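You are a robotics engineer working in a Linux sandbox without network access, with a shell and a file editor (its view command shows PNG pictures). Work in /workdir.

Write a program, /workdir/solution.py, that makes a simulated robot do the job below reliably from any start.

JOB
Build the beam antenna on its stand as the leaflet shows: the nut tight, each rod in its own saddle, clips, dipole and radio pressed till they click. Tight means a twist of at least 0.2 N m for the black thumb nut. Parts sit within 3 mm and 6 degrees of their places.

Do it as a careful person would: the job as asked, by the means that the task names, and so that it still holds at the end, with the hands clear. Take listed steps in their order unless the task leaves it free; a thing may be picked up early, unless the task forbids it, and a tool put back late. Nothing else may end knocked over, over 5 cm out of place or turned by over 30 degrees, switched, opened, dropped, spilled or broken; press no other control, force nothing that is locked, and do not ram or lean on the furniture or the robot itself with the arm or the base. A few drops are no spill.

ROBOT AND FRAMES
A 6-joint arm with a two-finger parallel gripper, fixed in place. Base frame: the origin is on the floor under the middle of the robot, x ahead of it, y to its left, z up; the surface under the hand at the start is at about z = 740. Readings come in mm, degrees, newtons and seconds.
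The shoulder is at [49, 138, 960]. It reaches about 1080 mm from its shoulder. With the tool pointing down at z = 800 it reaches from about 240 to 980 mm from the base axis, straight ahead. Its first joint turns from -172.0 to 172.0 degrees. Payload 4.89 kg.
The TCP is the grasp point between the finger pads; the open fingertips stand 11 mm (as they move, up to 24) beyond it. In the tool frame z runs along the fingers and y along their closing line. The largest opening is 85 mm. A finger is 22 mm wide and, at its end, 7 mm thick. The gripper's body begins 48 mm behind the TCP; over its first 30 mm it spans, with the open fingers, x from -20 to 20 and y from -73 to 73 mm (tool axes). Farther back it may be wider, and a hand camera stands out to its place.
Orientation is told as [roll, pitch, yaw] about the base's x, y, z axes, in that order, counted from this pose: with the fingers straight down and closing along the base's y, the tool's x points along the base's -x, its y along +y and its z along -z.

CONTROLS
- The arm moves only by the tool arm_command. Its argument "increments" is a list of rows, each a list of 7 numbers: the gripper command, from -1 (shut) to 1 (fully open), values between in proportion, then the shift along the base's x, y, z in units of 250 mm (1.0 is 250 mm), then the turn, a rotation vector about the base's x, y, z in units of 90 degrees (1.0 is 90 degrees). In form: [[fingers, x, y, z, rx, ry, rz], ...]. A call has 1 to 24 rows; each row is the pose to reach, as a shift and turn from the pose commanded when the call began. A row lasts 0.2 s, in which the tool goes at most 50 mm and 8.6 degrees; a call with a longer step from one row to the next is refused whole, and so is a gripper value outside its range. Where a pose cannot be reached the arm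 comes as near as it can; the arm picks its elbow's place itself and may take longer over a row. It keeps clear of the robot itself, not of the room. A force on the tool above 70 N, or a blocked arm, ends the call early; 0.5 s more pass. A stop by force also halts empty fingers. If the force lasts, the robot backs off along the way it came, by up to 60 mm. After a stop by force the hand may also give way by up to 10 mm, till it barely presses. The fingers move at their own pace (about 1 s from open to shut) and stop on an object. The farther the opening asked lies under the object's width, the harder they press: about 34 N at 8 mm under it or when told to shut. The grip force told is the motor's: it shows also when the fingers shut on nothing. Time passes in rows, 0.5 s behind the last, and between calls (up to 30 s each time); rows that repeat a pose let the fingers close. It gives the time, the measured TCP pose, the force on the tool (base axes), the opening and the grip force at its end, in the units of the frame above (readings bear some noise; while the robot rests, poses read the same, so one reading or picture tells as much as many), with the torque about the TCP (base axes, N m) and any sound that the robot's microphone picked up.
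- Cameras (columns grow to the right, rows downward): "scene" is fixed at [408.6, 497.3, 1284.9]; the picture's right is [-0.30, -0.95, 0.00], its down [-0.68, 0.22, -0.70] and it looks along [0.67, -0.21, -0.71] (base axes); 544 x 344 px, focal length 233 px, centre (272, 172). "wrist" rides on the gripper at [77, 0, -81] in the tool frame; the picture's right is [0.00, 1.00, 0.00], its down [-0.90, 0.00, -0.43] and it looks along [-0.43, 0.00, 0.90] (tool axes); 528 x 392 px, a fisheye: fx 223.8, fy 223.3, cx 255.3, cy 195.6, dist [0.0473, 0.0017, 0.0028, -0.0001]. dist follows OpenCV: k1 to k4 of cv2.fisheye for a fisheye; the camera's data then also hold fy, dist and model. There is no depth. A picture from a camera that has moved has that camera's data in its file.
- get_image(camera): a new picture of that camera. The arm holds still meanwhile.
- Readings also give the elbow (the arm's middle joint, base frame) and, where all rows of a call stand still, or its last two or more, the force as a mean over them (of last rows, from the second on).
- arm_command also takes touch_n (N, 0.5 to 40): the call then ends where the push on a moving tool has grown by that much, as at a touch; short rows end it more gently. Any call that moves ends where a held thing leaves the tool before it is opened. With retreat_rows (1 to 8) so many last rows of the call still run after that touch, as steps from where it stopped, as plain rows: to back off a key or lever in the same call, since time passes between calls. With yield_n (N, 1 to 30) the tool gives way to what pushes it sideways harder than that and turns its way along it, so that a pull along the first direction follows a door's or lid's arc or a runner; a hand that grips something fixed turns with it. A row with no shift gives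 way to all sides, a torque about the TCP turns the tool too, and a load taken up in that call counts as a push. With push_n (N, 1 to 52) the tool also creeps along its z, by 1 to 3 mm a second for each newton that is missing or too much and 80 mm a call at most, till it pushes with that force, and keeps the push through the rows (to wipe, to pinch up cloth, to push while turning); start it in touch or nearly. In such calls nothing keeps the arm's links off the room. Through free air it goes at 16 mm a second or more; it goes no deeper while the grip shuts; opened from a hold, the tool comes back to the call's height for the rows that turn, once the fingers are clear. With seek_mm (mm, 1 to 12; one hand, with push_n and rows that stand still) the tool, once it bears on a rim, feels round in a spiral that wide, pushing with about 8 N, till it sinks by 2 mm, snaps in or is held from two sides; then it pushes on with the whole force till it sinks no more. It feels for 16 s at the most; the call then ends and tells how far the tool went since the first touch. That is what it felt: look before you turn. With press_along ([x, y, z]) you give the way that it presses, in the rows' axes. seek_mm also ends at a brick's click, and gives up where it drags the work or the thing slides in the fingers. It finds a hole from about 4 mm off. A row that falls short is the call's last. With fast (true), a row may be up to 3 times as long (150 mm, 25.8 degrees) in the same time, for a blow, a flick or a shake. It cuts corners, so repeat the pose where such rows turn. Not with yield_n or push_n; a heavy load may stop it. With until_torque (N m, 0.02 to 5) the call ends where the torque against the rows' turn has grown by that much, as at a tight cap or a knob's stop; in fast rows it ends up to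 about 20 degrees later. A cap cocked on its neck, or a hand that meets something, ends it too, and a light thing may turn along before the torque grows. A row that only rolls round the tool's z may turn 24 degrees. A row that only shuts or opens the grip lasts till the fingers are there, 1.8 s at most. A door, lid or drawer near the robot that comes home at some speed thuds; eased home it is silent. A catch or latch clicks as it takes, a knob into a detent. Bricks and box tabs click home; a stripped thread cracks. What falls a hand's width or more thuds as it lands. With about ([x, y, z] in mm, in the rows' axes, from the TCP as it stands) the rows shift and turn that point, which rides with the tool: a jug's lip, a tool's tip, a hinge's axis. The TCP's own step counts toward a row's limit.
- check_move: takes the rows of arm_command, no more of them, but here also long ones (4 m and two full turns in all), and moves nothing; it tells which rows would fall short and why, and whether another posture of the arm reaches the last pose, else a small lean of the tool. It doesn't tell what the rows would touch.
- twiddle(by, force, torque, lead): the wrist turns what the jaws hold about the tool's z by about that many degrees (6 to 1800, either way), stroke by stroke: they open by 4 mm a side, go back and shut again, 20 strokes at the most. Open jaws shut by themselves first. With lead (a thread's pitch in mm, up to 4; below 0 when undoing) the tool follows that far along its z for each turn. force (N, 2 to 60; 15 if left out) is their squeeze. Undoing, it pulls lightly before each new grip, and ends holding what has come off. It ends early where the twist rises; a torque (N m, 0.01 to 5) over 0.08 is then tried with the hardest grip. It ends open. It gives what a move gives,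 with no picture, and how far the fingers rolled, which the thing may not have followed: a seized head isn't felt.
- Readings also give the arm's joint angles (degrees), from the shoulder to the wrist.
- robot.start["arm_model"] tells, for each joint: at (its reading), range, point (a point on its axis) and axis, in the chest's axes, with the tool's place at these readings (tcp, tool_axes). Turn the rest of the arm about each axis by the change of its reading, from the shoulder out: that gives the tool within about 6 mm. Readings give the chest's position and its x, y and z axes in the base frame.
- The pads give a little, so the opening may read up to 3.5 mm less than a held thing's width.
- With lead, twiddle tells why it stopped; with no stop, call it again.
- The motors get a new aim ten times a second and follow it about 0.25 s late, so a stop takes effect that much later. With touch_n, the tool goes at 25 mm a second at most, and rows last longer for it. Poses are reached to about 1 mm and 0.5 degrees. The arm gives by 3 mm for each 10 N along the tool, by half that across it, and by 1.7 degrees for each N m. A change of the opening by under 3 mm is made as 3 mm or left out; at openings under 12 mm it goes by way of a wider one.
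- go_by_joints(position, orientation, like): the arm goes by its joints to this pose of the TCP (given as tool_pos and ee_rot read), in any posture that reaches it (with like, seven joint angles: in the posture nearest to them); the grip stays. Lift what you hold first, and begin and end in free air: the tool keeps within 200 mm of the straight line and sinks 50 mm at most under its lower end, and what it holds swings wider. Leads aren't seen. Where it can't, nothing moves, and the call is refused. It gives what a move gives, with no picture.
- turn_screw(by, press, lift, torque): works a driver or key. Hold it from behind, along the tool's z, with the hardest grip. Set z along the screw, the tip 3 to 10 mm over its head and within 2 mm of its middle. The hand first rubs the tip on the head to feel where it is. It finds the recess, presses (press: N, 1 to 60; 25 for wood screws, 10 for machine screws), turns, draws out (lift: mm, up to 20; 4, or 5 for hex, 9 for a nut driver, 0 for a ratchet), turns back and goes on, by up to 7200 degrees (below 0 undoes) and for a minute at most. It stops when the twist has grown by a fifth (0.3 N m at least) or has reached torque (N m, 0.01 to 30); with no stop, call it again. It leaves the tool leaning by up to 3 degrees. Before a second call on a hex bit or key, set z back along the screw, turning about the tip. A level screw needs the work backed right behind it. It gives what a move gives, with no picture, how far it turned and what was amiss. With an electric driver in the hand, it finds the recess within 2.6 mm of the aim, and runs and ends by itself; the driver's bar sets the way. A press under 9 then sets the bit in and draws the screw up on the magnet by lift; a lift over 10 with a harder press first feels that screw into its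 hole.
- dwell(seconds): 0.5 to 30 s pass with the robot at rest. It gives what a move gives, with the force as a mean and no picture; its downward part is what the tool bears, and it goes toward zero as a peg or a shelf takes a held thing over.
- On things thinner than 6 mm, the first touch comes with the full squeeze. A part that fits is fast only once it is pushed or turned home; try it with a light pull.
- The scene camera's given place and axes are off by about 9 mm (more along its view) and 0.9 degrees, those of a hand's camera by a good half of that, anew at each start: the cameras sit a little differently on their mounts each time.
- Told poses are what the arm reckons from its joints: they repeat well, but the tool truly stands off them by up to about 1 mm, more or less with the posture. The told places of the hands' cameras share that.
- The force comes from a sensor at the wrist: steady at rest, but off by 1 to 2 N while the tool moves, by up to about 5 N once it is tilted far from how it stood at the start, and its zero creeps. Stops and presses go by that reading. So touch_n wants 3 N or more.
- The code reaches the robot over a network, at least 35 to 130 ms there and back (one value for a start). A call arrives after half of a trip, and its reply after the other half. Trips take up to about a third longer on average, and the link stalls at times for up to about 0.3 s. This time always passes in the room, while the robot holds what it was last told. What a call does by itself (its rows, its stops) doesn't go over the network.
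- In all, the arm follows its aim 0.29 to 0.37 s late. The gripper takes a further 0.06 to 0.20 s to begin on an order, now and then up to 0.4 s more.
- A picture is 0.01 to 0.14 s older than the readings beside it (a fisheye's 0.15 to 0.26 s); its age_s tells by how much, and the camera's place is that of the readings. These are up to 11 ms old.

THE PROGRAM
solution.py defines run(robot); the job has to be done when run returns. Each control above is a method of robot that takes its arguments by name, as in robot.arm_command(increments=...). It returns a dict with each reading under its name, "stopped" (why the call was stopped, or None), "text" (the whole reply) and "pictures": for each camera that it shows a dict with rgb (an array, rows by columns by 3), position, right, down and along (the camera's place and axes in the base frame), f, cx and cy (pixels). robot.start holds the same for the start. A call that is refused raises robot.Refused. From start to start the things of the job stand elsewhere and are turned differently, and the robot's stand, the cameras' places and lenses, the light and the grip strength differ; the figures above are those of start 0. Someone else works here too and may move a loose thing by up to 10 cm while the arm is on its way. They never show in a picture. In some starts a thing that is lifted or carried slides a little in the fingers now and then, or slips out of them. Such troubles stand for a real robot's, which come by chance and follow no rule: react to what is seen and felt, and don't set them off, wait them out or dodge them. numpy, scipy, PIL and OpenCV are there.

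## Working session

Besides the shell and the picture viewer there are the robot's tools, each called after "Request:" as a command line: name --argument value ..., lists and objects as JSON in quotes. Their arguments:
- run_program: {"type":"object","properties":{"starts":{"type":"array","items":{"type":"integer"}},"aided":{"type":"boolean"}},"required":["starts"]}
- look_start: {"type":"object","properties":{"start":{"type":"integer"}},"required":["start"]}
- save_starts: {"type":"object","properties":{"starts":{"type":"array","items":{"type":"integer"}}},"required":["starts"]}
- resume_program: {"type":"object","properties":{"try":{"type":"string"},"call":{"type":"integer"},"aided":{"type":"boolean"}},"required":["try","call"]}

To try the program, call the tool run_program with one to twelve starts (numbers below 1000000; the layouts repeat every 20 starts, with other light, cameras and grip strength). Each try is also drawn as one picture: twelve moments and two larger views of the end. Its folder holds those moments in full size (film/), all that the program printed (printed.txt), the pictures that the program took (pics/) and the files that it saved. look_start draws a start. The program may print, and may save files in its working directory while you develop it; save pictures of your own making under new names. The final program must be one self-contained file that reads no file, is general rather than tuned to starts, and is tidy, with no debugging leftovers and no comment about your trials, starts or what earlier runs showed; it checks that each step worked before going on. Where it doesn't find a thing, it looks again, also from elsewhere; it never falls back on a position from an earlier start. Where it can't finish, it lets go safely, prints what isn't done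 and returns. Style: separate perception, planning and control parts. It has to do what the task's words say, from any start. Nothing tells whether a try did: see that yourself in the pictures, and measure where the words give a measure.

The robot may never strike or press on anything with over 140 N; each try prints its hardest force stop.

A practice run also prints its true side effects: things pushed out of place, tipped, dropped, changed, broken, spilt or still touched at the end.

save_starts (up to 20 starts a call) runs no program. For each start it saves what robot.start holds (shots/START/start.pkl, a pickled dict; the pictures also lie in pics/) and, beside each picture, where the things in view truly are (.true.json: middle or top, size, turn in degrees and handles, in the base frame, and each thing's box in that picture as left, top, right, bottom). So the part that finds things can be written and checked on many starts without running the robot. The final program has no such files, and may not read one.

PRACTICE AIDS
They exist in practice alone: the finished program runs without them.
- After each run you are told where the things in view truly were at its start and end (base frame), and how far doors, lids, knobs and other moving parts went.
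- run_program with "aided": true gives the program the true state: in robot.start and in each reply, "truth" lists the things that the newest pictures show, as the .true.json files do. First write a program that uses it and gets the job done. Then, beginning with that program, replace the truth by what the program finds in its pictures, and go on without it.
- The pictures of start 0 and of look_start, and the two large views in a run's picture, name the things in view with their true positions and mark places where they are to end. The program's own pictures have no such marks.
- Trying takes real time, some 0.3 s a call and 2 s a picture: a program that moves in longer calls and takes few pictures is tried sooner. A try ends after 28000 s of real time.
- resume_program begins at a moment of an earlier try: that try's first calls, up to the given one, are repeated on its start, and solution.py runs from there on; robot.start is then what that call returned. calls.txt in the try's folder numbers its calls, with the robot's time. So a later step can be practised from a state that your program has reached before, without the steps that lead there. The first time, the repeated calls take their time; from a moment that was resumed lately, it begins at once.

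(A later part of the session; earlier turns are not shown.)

Request:
run_program --starts '[200,201,202,203,204,205,206,207,208,209,210,211]'

```text
start 200: the program ran to its end; ended at 709 s after 335 calls; force stops 0; side effects: none; picture: runs/028_start200/film.png
truly, at the start (base frame, mm): antenna boom middle [811.0, 306.0, 755.0], turned -81.0 degrees; red antenna rod middle [634.0, 73.0, 759.0], turned -52.0 degrees; yellow antenna rod middle [568.0, 158.0, 759.0], turned -52.0 degrees; green antenna rod middle [656.0, 44.0, 759.0], turned -52.0 degrees; blue antenna rod middle [590.0, 130.0, 759.0], turned -52.0 degrees; purple antenna rod middle [612.0, 101.0, 759.0], turned -52.0 degrees; black thumb nut middle [591.0, 401.0, 747.0], turned -23.0 degrees; orange rod clip middle [636.0, 565.0, 747.0], turned -112.0 degrees; orange rod clip middle [568.0, 477.0, 747.0], turned -70.0 degrees; orange rod clip middle [549.0, 534.0, 747.0], turned -68.0 degrees; orange rod clip middle [511.0, 463.0, 747.0], turned -73.0 degrees; orange rod clip middle [513.0, 277.0, 747.0], turned -92.0 degrees; white dipole block middle [676.0, 293.0, 750.0], turned 73.0 degrees; teal link radio middle [923.0, 115.0, 773.0], turned -123.0 degrees; rod rest middle [612.0, 101.0, 750.0], turned -52.0 degrees
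truly, at the end (base frame, mm): antenna boom middle [670.0, 390.0, 809.0], turned -90.0 degrees; red antenna rod middle [671.0, 541.0, 814.0], turned -90.0 degrees; yellow antenna rod middle [671.0, 430.0, 814.0], turned -90.0 degrees; green antenna rod middle [670.0, 348.0, 814.0], turned -90.0 degrees; blue antenna rod middle [670.0, 294.0, 814.0], turned -90.0 degrees; purple antenna rod middle [670.0, 240.0, 814.0], turned -90.0 degrees; black thumb nut middle [670.0, 390.0, 816.0], turned -137.0 degrees; orange rod clip middle [670.0, 240.0, 825.0], turned -90.0 degrees; orange rod clip middle [670.0, 294.0, 825.0], turned -90.0 degrees; orange rod clip middle [670.0, 348.0, 825.0], turned -90.0 degrees; orange rod clip middle [670.0, 430.0, 825.0], turned -90.0 degrees; orange rod clip middle [671.0, 540.0, 825.0], turned -90.0 degrees; white dipole block middle [670.0, 485.0, 822.0], turned 90.0 degrees; teal link radio middle [670.0, 485.0, 849.0], turned -93.0 degrees; rod rest middle [612.0, 102.0, 750.0], turned -52.0 degrees
The antenna is built.

start 201: the program ran to its end; ended at 696 s after 351 calls; force stops 0; side effects: none; picture: runs/028_start201/film.png
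truly, at the start (base frame, mm): antenna boom middle [765.0, 381.0, 755.0], turned -93.0 degrees; red antenna rod middle [654.0, 144.0, 759.0], turned -90.0 degrees; yellow antenna rod middle [653.0, 252.0, 759.0], turned -90.0 degrees; green antenna rod middle [654.0, 108.0, 759.0], turned -90.0 degrees; blue antenna rod middle [653.0, 216.0, 759.0], turned -90.0 degrees; purple antenna rod middle [654.0, 180.0, 759.0], turned -90.0 degrees; black thumb nut middle [550.0, 193.0, 747.0], turned 24.0 degrees; orange rod clip middle [597.0, 596.0, 747.0], turned -78.0 degrees; orange rod clip middle [558.0, 540.0, 747.0], turned -78.0 degrees; orange rod clip middle [541.0, 448.0, 747.0], turned -99.0 degrees; orange rod clip middle [498.0, 497.0, 747.0], turned -64.0 degrees; orange rod clip middle [560.0, 304.0, 747.0], turned -92.0 degrees; white dipole block middle [796.0, -4.0, 750.0], turned 86.0 degrees; teal link radio middle [807.0, 126.0, 773.0], turned -111.0 degrees; rod rest middle [654.0, 179.0, 750.0], turned -90.0 degrees; plug stand middle [807.0, 126.0, 748.0], turned -111.0 degrees
truly, at the end (base frame, mm): antenna boom middle [620.0, 440.0, 809.0], turned -90.0 degrees; red antenna rod middle [620.0, 590.0, 814.0], turned -90.0 degrees; yellow antenna rod middle [621.0, 480.0, 814.0], turned -90.0 degrees; green antenna rod middle [620.0, 398.0, 814.0], turned -90.0 degrees; blue antenna rod middle [620.0, 344.0, 814.0], turned -90.0 degrees; purple antenna rod middle [620.0, 290.0, 814.0], turned -90.0 degrees; black thumb nut middle [620.0, 440.0, 816.0], turned -62.0 degrees; orange rod clip middle [620.0, 480.0, 825.0], turned -90.0 degrees; orange rod clip middle [620.0, 398.0, 825.0], turned -90.0 degrees; orange rod clip middle [620.0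, 344.0, 825.0], turned -90.0 degrees; orange rod clip middle [620.0, 290.0, 825.0], turned -90.0 degrees; orange rod clip middle [620.0, 590.0, 825.0], turned -90.0 degrees; white dipole block middle [620.0, 535.0, 822.0], turned 90.0 degrees; teal link radio middle [620.0, 535.0, 849.0], turned -81.0 degrees; rod rest middle [654.0, 180.0, 750.0], turned -89.0 degrees; plug stand middle [807.0, 126.0, 748.0], turned -111.0 degrees
The antenna is built.

start 202: the program ran to its end; ended at 654 s after 337 calls; force stops 0; side effects: none; picture: runs/028_start202/film.png
truly, at the start (base frame, mm): antenna boom middle [843.0, 472.0, 755.0], turned -92.0 degrees; red antenna rod middle [596.0, 176.0, 759.0], turned -117.0 degrees; yellow antenna rod middle [644.0, 273.0, 759.0], turned -117.0 degrees; green antenna rod middle [579.0, 144.0, 759.0], turned -117.0 degrees; blue antenna rod middle [628.0, 241.0, 759.0], turned -117.0 degrees; purple antenna rod middle [612.0, 209.0, 759.0], turned -117.0 degrees; black thumb nut middle [722.0, 350.0, 747.0], turned 158.0 degrees; orange rod clip middle [580.0, 502.0, 747.0], turned -126.0 degrees; orange rod clip middle [561.0, 582.0, 747.0], turned -67.0 degrees; orange rod clip middle [536.0, 501.0, 747.0], turned -95.0 degrees; orange rod clip middle [518.0, 404.0, 747.0], turned -87.0 degrees; orange rod clip middle [576.0, 380.0, 747.0], turned -117.0 degrees; white dipole block middle [784.0, 344.0, 750.0], turned 175.0 degrees; teal link radio middle [766.0, 154.0, 773.0], turned -111.0 degrees; teal cell middle [805.0, -248.0, 755.0], turned -90.0 degrees
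truly, at the end (base frame, mm): antenna boom middle [670.0, 440.0, 809.0], turned -90.0 degrees; red antenna rod middle [670.0, 590.0, 814.0], turned -90.0 degrees; yellow antenna rod middle [670.0, 480.0, 814.0], turned -90.0 degrees; green antenna rod middle [670.0, 398.0, 814.0], turned -90.0 degrees; blue antenna rod middle [670.0, 344.0, 814.0], turned -90.0 degrees; purple antenna rod middle [670.0, 290.0, 814.0], turned -90.0 degrees; black thumb nut middle [670.0, 440.0, 816.0], turned 75.0 degrees; orange rod clip middle [670.0, 344.0, 825.0], turned -90.0 degrees; orange rod clip middle [669.0, 590.0, 825.0], turned -90.0 degrees; orange rod clip middle [670.0, 290.0, 825.0], turned -90.0 degrees; orange rod clip middle [670.0, 480.0, 825.0], turned -90.0 degrees; orange rod clip middle [670.0, 398.0, 825.0], turned -90.0 degrees; white dipole block middle [669.0, 535.0, 822.0], turned 90.0 degrees; teal link radio middle [669.0, 535.0, 849.0], turned -81.0 degrees; rod rest middle [612.0, 208.0, 750.0], turned -117.0 degrees; plug stand middle [766.0, 154.0, 748.0], turned -111.0 degrees
The antenna is built.

start 203: the program ran to its end; ended at 739 s after 364 calls; force stops 0; side effects: none; picture: runs/028_start203/film.png
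truly, at the start (base frame, mm): antenna boom middle [727.0, 304.0, 755.0], turned -91.0 degrees; red antenna rod middle [609.0, -26.0, 759.0], turned -91.0 degrees; yellow antenna rod middle [611.0, 82.0, 759.0], turned -91.0 degrees; green antenna rod middle [609.0, -62.0, 759.0], turned -91.0 degrees; blue antenna rod middle [610.0, 46.0, 759.0], turned -91.0 degrees; purple antenna rod middle [610.0, 10.0, 759.0], turned -91.0 degrees; black thumb nut middle [662.0, -179.0, 747.0], turned -111.0 degrees; orange rod clip middle [536.0, 384.0, 747.0], turned -118.0 degrees; orange rod clip middle [475.0, 374.0, 747.0], turned -96.0 degrees; orange rod clip middle [565.0, 450.0, 747.0], turned -94.0 degrees; orange rod clip middle [521.0, 279.0, 747.0], turned -105.0 degrees; orange rod clip middle [538.0, 209.0, 747.0], turned -93.0 degrees; white dipole block middle [737.0, 16.0, 750.0], turned 174.0 degrees; teal link radio middle [835.0, -16.0, 773.0], turned -97.0 degrees; rod rest middle [610.0, 9.0, 750.0], turned -91.0 degrees; plug stand middle [835.0, -16.0, 748.0], turned -97.0 degrees
truly, at the end (base frame, mm): antenna boom middle [620.0, 290.0, 809.0], turned -90.0 degrees; red antenna rod middle [621.0, 440.0, 814.0], turned -90.0 degrees; yellow antenna rod middle [621.0, 330.0, 814.0], turned -90.0 degrees; green antenna rod middle [620.0, 248.0, 814.0], turned -90.0 degrees; blue antenna rod middle [620.0, 194.0, 814.0], turned -90.0 degrees; purple antenna rod middle [620.0, 140.0, 814.0], turned -90.0 degrees; black thumb nut middle [620.0, 290.0, 816.0], turned -165.0 degrees; orange rod clip middle [620.0, 140.0, 825.0], turned -90.0 degrees; orange rod clip middle [620.0, 248.0, 825.0], turned -90.0 degrees; orange rod clip middle [620.0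, 194.0, 825.0], turned -90.0 degrees; orange rod clip middle [620.0, 440.0, 825.0], turned -90.0 degrees; orange rod clip middle [620.0, 330.0, 825.0], turned -90.0 degrees; white dipole block middle [620.0, 385.0, 822.0], turned -90.0 degrees; teal link radio middle [620.0, 385.0, 849.0], turned -67.0 degrees; rod rest middle [610.0, 9.0, 750.0], turned -91.0 degrees
Setback: stopped in row 10: the held thing left the tool.
The antenna is built.

start 204: the program ran to its end; ended at 677 s after 351 calls; force stops 0; side effects: none; picture: runs/028_start204/film.png
truly, at the start (base frame, mm): antenna boom middle [841.0, 379.0, 755.0], turned -102.0 degrees; red antenna rod middle [626.0, 173.0, 759.0], turned -116.0 degrees; yellow antenna rod middle [673.0, 270.0, 759.0], turned -116.0 degrees; green antenna rod middle [611.0, 141.0, 759.0], turned -116.0 degrees; blue antenna rod middle [657.0, 238.0, 759.0], turned -116.0 degrees; purple antenna rod middle [642.0, 206.0, 759.0], turned -116.0 degrees; orange rod clip middle [543.0, 535.0, 747.0], turned -66.0 degrees; orange rod clip middle [578.0, 376.0, 747.0], turned -99.0 degrees; orange rod clip middle [637.0, 470.0, 747.0], turned -85.0 degrees; orange rod clip middle [544.0, 439.0, 747.0], turned -106.0 degrees; orange rod clip middle [514.0, 328.0, 747.0], turned -92.0 degrees; white dipole block middle [774.0, 36.0, 750.0], turned 9.0 degrees; teal link radio middle [910.0, 91.0, 773.0], turned -84.0 degrees; rod rest middle [642.0, 205.0, 750.0], turned -116.0 degrees
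truly, at the end (base frame, mm): antenna boom middle [670.0, 390.0, 809.0], turned -90.0 degrees; red antenna rod middle [671.0, 540.0, 814.0], turned -90.0 degrees; yellow antenna rod middle [671.0, 430.0, 814.0], turned -90.0 degrees; green antenna rod middle [671.0, 348.0, 814.0], turned -90.0 degrees; blue antenna rod middle [670.0, 294.0, 814.0], turned -90.0 degrees; purple antenna rod middle [670.0, 240.0, 814.0], turned -90.0 degrees; black thumb nut middle [670.0, 390.0, 816.0], turned -125.0 degrees; orange rod clip middle [670.0, 348.0, 825.0], turned -91.0 degrees; orange rod clip middle [670.0, 240.0, 825.0], turned -90.0 degrees; orange rod clip middle [670.0, 294.0, 825.0], turned -90.0 degrees; orange rod clip middle [670.0, 430.0, 825.0], turned -90.0 degrees; orange rod clip middle [671.0, 540.0, 825.0], turned -90.0 degrees; white dipole block middle [671.0, 485.0, 822.0], turned 90.0 degrees; teal link radio middle [671.0, 485.0, 849.0], turned -54.0 degrees; rod rest middle [642.0, 205.0, 750.0], turned -116.0 degrees
The antenna is built.

start 205: the program ran to its end; ended at 690 s after 342 calls; force stops 0; side effects: none; picture: runs/028_start205/film.png
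truly, at the start (base frame, mm): antenna boom middle [837.0, 397.0, 755.0], turned -90.0 degrees; red antenna rod middle [608.0, 58.0, 759.0], turned -116.0 degrees; yellow antenna rod middle [654.0, 156.0, 759.0], turned -116.0 degrees; green antenna rod middle [592.0, 26.0, 759.0], turned -116.0 degrees; blue antenna rod middle [639.0, 123.0, 759.0], turned -116.0 degrees; purple antenna rod middle [623.0, 91.0, 759.0], turned -116.0 degrees; black thumb nut middle [591.0, 388.0, 747.0], turned 119.0 degrees; orange rod clip middle [599.0, 529.0, 747.0], turned -79.0 degrees; orange rod clip middle [537.0, 516.0, 747.0], turned -67.0 degrees; orange rod clip middle [551.0, 459.0, 747.0], turned -114.0 degrees; orange rod clip middle [595.0, 329.0, 747.0], turned -102.0 degrees; orange rod clip middle [583.0, 265.0, 747.0], turned -123.0 degrees; white dipole block middle [719.0, 321.0, 750.0], turned -25.0 degrees; teal link radio middle [858.0, 59.0, 773.0], turned -108.0 degrees
truly, at the end (base frame, mm): antenna boom middle [670.0, 390.0, 809.0], turned -90.0 degrees; red antenna rod middle [671.0, 540.0, 814.0], turned -90.0 degrees; yellow antenna rod middle [671.0, 430.0, 814.0], turned -90.0 degrees; green antenna rod middle [670.0, 348.0, 814.0], turned -90.0 degrees; blue antenna rod middle [670.0, 294.0, 814.0], turned -90.0 degrees; purple antenna rod middle [671.0, 240.0, 814.0], turned -90.0 degrees; black thumb nut middle [670.0, 390.0, 816.0], turned 5.0 degrees; orange rod clip middle [670.0, 348.0, 825.0], turned -90.0 degrees; orange rod clip middle [670.0, 294.0, 825.0], turned -90.0 degrees; orange rod clip middle [670.0, 240.0, 825.0], turned -90.0 degrees; orange rod clip middle [670.0, 540.0, 825.0], turned -90.0 degrees; orange rod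 clip middle [670.0, 430.0, 825.0], turned -90.0 degrees; white dipole block middle [670.0, 485.0, 822.0], turned -90.0 degrees; teal link radio middle [670.0, 485.0, 849.0], turned -78.0 degrees; rod rest middle [624.0, 93.0, 750.0], turned -116.0 degrees; plug stand middle [858.0, 59.0, 748.0], turned -108.0 degrees
The antenna is built.

start 206: the program ran to its end; ended at 684 s after 339 calls; force stops 0; side effects: none; picture: runs/028_start206/film.png
truly, at the start (base frame, mm): antenna boom middle [804.0, 422.0, 755.0], turned -98.0 degrees; red antenna rod middle [669.0, 39.0, 759.0], turned -90.0 degrees; yellow antenna rod middle [668.0, 147.0, 759.0], turned -90.0 degrees; green antenna rod middle [669.0, 3.0, 759.0], turned -90.0 degrees; blue antenna rod middle [668.0, 111.0, 759.0], turned -90.0 degrees; purple antenna rod middle [668.0, 75.0, 759.0], turned -90.0 degrees; black thumb nut middle [884.0, -38.0, 747.0], turned -37.0 degrees; orange rod clip middle [654.0, 423.0, 747.0], turned -92.0 degrees; orange rod clip middle [675.0, 494.0, 747.0], turned -72.0 degrees; orange rod clip middle [641.0, 549.0, 747.0], turned -75.0 degrees; orange rod clip middle [651.0, 308.0, 747.0], turned -113.0 degrees; orange rod clip middle [672.0, 196.0, 747.0], turned -110.0 degrees; white dipole block middle [821.0, 76.0, 750.0], turned -8.0 degrees; teal link radio middle [893.0, 126.0, 773.0], turned -93.0 degrees; rod rest middle [668.0, 74.0, 750.0], turned -90.0 degrees
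truly, at the end (base frame, mm): antenna boom middle [720.0, 390.0, 809.0], turned -90.0 degrees; red antenna rod middle [720.0, 540.0, 814.0], turned -90.0 degrees; yellow antenna rod middle [720.0, 430.0, 814.0], turned -90.0 degrees; green antenna rod middle [720.0, 348.0, 814.0], turned -90.0 degrees; blue antenna rod middle [720.0, 294.0, 814.0], turned -90.0 degrees; purple antenna rod middle [720.0, 240.0, 814.0], turned -90.0 degrees; black thumb nut middle [720.0, 390.0, 816.0], turned -122.0 degrees; orange rod clip middle [720.0, 348.0, 825.0], turned 90.0 degrees; orange rod clip middle [719.0, 240.0, 825.0], turned -90.0 degrees; orange rod clip middle [720.0, 294.0, 825.0], turned -90.0 degrees; orange rod clip middle [720.0, 540.0, 825.0], turned -90.0 degrees; orange rod clip middle [720.0, 430.0, 825.0], turned -90.0 degrees; white dipole block middle [720.0, 485.0, 822.0], turned -90.0 degrees; teal link radio middle [720.0, 485.0, 849.0], turned -64.0 degrees; rod rest middle [669.0, 75.0, 750.0], turned -90.0 degrees; plug stand middle [893.0, 126.0, 748.0], turned -93.0 degrees
The antenna is built.

start 207: the program ran to its end; ended at 737 s after 358 calls; force stops 0; side effects: none; picture: runs/028_start207/film.png
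truly, at the start (base frame, mm): antenna boom middle [867.0, 368.0, 755.0], turned -91.0 degrees; red antenna rod middle [697.0, -16.0, 759.0], turned -108.0 degrees; yellow antenna rod middle [730.0, 87.0, 759.0], turned -108.0 degrees; green antenna rod middle [687.0, -51.0, 759.0], turned -108.0 degrees; blue antenna rod middle [719.0, 52.0, 759.0], turned -108.0 degrees; purple antenna rod middle [708.0, 18.0, 759.0], turned -108.0 degrees; black thumb nut middle [747.0, 154.0, 747.0], turned -15.0 degrees; orange rod clip middle [579.0, 367.0, 747.0], turned -105.0 degrees; orange rod clip middle [594.0, 477.0, 747.0], turned -53.0 degrees; orange rod clip middle [601.0, 426.0, 747.0], turned -93.0 degrees; orange rod clip middle [543.0, 437.0, 747.0], turned -65.0 degrees; orange rod clip middle [592.0, 317.0, 747.0], turned -71.0 degrees; white dipole block middle [667.0, 232.0, 750.0], turned 111.0 degrees; teal link radio middle [831.0, 0.0, 773.0], turned -56.0 degrees
truly, at the end (base frame, mm): antenna boom middle [670.0, 340.0, 809.0], turned -90.0 degrees; red antenna rod middle [671.0, 490.0, 814.0], turned -90.0 degrees; yellow antenna rod middle [671.0, 380.0, 814.0], turned -90.0 degrees; green antenna rod middle [670.0, 298.0, 814.0], turned -90.0 degrees; blue antenna rod middle [671.0, 244.0, 814.0], turned -90.0 degrees; purple antenna rod middle [670.0, 190.0, 814.0], turned -90.0 degrees; black thumb nut middle [670.0, 340.0, 816.0], turned -97.0 degrees; orange rod clip middle [670.0, 380.0, 825.0], turned -90.0 degrees; orange rod clip middle [670.0, 190.0, 825.0], turned -90.0 degrees; orange rod clip middle [670.0, 244.0, 825.0], turned -90.0 degrees; orange rod clip middle [670.0, 298.0, 825.0], turned -90.0 degrees; orange rod clip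 middle [670.0, 490.0, 825.0], turned -90.0 degrees; white dipole block middle [670.0, 435.0, 822.0], turned 90.0 degrees; teal link radio middle [670.0, 435.0, 849.0], turned -26.0 degrees; rod rest middle [708.0, 18.0, 750.0], turned -108.0 degrees; plug stand middle [831.0, 0.0, 748.0], turned -56.0 degrees
The antenna is built.

start 208: the program ran to its end; ended at 734 s after 386 calls; force stops 0; side effects: none; picture: runs/028_start208/film.png
truly, at the start (base frame, mm): antenna boom middle [763.0, 412.0, 755.0], turned -91.0 degrees; red antenna rod middle [639.0, 209.0, 759.0], turned -98.0 degrees; yellow antenna rod middle [654.0, 316.0, 759.0], turned -98.0 degrees; green antenna rod middle [634.0, 173.0, 759.0], turned -98.0 degrees; blue antenna rod middle [649.0, 280.0, 759.0], turned -98.0 degrees; purple antenna rod middle [644.0, 245.0, 759.0], turned -98.0 degrees; black thumb nut middle [605.0, 6.0, 747.0], turned 74.0 degrees; orange rod clip middle [536.0, 546.0, 747.0], turned -112.0 degrees; orange rod clip middle [583.0, 570.0, 747.0], turned -71.0 degrees; orange rod clip middle [525.0, 440.0, 747.0], turned -77.0 degrees; orange rod clip middle [480.0, 495.0, 747.0], turned -68.0 degrees; orange rod clip middle [537.0, 287.0, 747.0], turned -128.0 degrees; white dipole block middle [666.0, 56.0, 750.0], turned -7.0 degrees; teal link radio middle [784.0, 171.0, 773.0], turned -103.0 degrees; teal cell middle [755.0, -248.0, 755.0], turned -90.0 degrees; teal cell middle [755.0, -293.0, 755.0], turned -90.0 degrees
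truly, at the end (base frame, mm): antenna boom middle [620.0, 440.0, 809.0], turned -90.0 degrees; red antenna rod middle [620.0, 590.0, 814.0], turned -90.0 degrees; yellow antenna rod middle [619.0, 480.0, 814.0], turned -90.0 degrees; green antenna rod middle [620.0, 398.0, 814.0], turned -90.0 degrees; blue antenna rod middle [620.0, 344.0, 814.0], turned -90.0 degrees; purple antenna rod middle [620.0, 291.0, 814.0], turned -90.0 degrees; black thumb nut middle [620.0, 440.0, 816.0], turned -14.0 degrees; orange rod clip middle [620.0, 398.0, 825.0], turned -90.0 degrees; orange rod clip middle [620.0, 480.0, 825.0], turned -90.0 degrees; orange rod clip middle [620.0, 344.0, 825.0], turned -90.0 degrees; orange rod clip middle [620.0, 290.0, 825.0], turned -90.0 degrees; orange rod clip middle [619.0, 590.0, 825.0], turned -90.0 degrees; white dipole block middle [620.0, 535.0, 822.0], turned 90.0 degrees; teal link radio middle [620.0, 535.0, 849.0], turned -73.0 degrees; rod rest middle [644.0, 245.0, 750.0], turned -98.0 degrees; plug stand middle [784.0, 171.0, 748.0], turned -103.0 degrees
Setback: the blue rod doesn't go on to its seat.
The antenna is built.

start 209: the program ran to its end; ended at 693 s after 351 calls; force stops 0; side effects: none; picture: runs/028_start209/film.png
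truly, at the start (base frame, mm): antenna boom middle [876.0, 434.0, 755.0], turned -82.0 degrees; red antenna rod middle [717.0, 181.0, 759.0], turned -79.0 degrees; yellow antenna rod middle [695.0, 287.0, 759.0], turned -79.0 degrees; green antenna rod middle [724.0, 146.0, 759.0], turned -79.0 degrees; blue antenna rod middle [702.0, 252.0, 759.0], turned -79.0 degrees; purple antenna rod middle [710.0, 216.0, 759.0], turned -79.0 degrees; black thumb nut middle [779.0, 349.0, 747.0], turned -157.0 degrees; orange rod clip middle [708.0, 551.0, 747.0], turned -96.0 degrees; orange rod clip middle [649.0, 543.0, 747.0], turned -94.0 degrees; orange rod clip middle [696.0, 368.0, 747.0], turned -107.0 degrees; orange rod clip middle [617.0, 480.0, 747.0], turned -92.0 degrees; orange rod clip middle [657.0, 393.0, 747.0], turned -94.0 degrees; white dipole block middle [801.0, 14.0, 750.0], turned 151.0 degrees; teal link radio middle [919.0, 91.0, 773.0], turned -79.0 degrees
truly, at the end (base frame, mm): antenna boom middle [770.0, 440.0, 809.0], turned -90.0 degrees; red antenna rod middle [770.0, 590.0, 814.0], turned -90.0 degrees; yellow antenna rod middle [770.0, 481.0, 814.0], turned -90.0 degrees; green antenna rod middle [770.0, 398.0, 814.0], turned -90.0 degrees; blue antenna rod middle [770.0, 344.0, 814.0], turned -90.0 degrees; purple antenna rod middle [771.0, 290.0, 814.0], turned -90.0 degrees; black thumb nut middle [770.0, 440.0, 816.0], turned 57.0 degrees; orange rod clip middle [770.0, 290.0, 825.0], turned 91.0 degrees; orange rod clip middle [770.0, 398.0, 825.0], turned -90.0 degrees; orange rod clip middle [769.0, 590.0, 825.0], turned -90.0 degrees; orange rod clip middle [770.0, 480.0, 825.0], turned -90.0 degrees; orange rod clip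 middle [770.0, 344.0, 825.0], turned -89.0 degrees; white dipole block middle [769.0, 535.0, 822.0], turned 90.0 degrees; teal link radio middle [769.0, 535.0, 849.0], turned -50.0 degrees; rod rest middle [710.0, 216.0, 750.0], turned -79.0 degrees; plug stand middle [919.0, 91.0, 748.0], turned -79.0 degrees
The antenna is built.

start 210: the program ran to its end; ended at 906 s after 433 calls; force stops 0; side effects: none; picture: runs/028_start210/film.png
truly, at the start (base frame, mm): antenna boom middle [927.0, 333.0, 755.0], turned -90.0 degrees; red antenna rod middle [736.0, -9.0, 759.0], turned -66.0 degrees; yellow antenna rod middle [691.0, 90.0, 759.0], turned -66.0 degrees; green antenna rod middle [751.0, -41.0, 759.0], turned -66.0 degrees; blue antenna rod middle [706.0, 57.0, 759.0], turned -66.0 degrees; purple antenna rod middle [721.0, 24.0, 759.0], turned -66.0 degrees; black thumb nut middle [774.0, 207.0, 747.0], turned -103.0 degrees; orange rod clip middle [738.0, 464.0, 747.0], turned -61.0 degrees; orange rod clip middle [674.0, 491.0, 747.0], turned -62.0 degrees; orange rod clip middle [696.0, 415.0, 747.0], turned -54.0 degrees; orange rod clip middle [669.0, 314.0, 747.0], turned -117.0 degrees; orange rod clip middle [648.0, 254.0, 747.0], turned -91.0 degrees; white dipole block middle [850.0, 304.0, 750.0], turned -15.0 degrees; teal link radio middle [851.0, -24.0, 773.0], turned -86.0 degrees
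truly, at the end (base frame, mm): antenna boom middle [770.0, 341.0, 809.0], turned -90.0 degrees; red antenna rod middle [770.0, 491.0, 814.0], turned -90.0 degrees; yellow antenna rod middle [770.0, 381.0, 814.0], turned -90.0 degrees; green antenna rod middle [771.0, 299.0, 814.0], turned -90.0 degrees; blue antenna rod middle [770.0, 245.0, 814.0], turned -90.0 degrees; purple antenna rod middle [771.0, 191.0, 814.0], turned 90.0 degrees; black thumb nut middle [770.0, 340.0, 816.0], turned 167.0 degrees; orange rod clip middle [770.0, 245.0, 825.0], turned 90.0 degrees; orange rod clip middle [771.0, 191.0, 825.0], turned -90.0 degrees; orange rod clip middle [770.0, 299.0, 825.0], turned 90.0 degrees; orange rod clip middle [769.0, 491.0, 825.0], turned -90.0 degrees; orange rod clip middle [770.0, 381.0, 825.0], turned -90.0 degrees; white dipole block middle [770.0, 436.0, 822.0], turned -90.0 degrees; teal link radio middle [770.0, 436.0, 849.0], turned -56.0 degrees; rod rest middle [720.0, 25.0, 750.0], turned -66.0 degrees; plug stand middle [851.0, -24.0, 748.0], turned -86.0 degrees
Setback: stopped in row 10: the held thing left the tool.
The antenna is built.

start 211: the program ran to its end; ended at 747 s after 366 calls; force stops 0; side effects: none; picture: runs/028_start211/film.png
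truly, at the start (base frame, mm): antenna boom middle [769.0, 245.0, 755.0], turned -84.0 degrees; red antenna rod middle [604.0, -11.0, 759.0], turned -57.0 degrees; yellow antenna rod middle [546.0, 79.0, 759.0], turned -57.0 degrees; green antenna rod middle [624.0, -42.0, 759.0], turned -57.0 degrees; blue antenna rod middle [565.0, 49.0, 759.0], turned -57.0 degrees; purple antenna rod middle [585.0, 19.0, 759.0], turned -57.0 degrees; black thumb nut middle [696.0, 221.0, 747.0], turned -67.0 degrees; orange rod clip middle [645.0, 470.0, 747.0], turned -56.0 degrees; orange rod clip middle [600.0, 497.0, 747.0], turned -106.0 degrees; orange rod clip middle [608.0, 413.0, 747.0], turned -108.0 degrees; orange rod clip middle [611.0, 246.0, 747.0], turned -103.0 degrees; orange rod clip middle [582.0, 298.0, 747.0], turned -55.0 degrees; white dipole block middle [874.0, -8.0, 750.0], turned -91.0 degrees; teal link radio middle [863.0, 79.0, 773.0], turned -106.0 degrees; rod rest middle [585.0, 18.0, 750.0], turned -57.0 degrees; plug stand middle [863.0, 79.0, 748.0], turned -106.0 degrees
truly, at the end (base frame, mm): antenna boom middle [670.0, 340.0, 809.0], turned -90.0 degrees; red antenna rod middle [671.0, 490.0, 814.0], turned -90.0 degrees; yellow antenna rod middle [671.0, 380.0, 814.0], turned -90.0 degrees; green antenna rod middle [671.0, 298.0, 814.0], turned -90.0 degrees; blue antenna rod middle [670.0, 244.0, 814.0], turned -90.0 degrees; purple antenna rod middle [671.0, 190.0, 814.0], turned -90.0 degrees; black thumb nut middle [670.0, 340.0, 816.0], turned -127.0 degrees; orange rod clip middle [670.0, 298.0, 825.0], turned -90.0 degrees; orange rod clip middle [670.0, 190.0, 825.0], turned -90.0 degrees; orange rod clip middle [670.0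, 244.0, 825.0], turned -90.0 degrees; orange rod clip middle [670.0, 380.0, 825.0], turned -90.0 degrees; orange rod clip middle [670.0, 490.0, 825.0], turned 90.0 degrees; white dipole block middle [670.0, 435.0, 822.0], turned -90.0 degrees; teal link radio middle [670.0, 435.0, 849.0], turned -76.0 degrees; rod rest middle [585.0, 19.0, 750.0], turned -57.0 degrees; plug stand middle [863.0, 79.0, 748.0], turned -106.0 degrees
The antenna is built.
```

```bash
cd /workdir && cmp solution.py tmp/final_028.py && echo same && grep -n "hooks\|log(" solution.py; wc -l solution.py; ls runs | tail -15
```

```text
same
655:        smooth = ndimage.gaussian_gradient_magnitude(np.log(level), 1.0) < 0.035
2200 solution.py
025_start135
026_start135
027_start135
028_start200
028_start201
028_start202
028_start203
028_start204
028_start205
028_start206
028_start207
028_start208
028_start209
028_start210
028_start211
```

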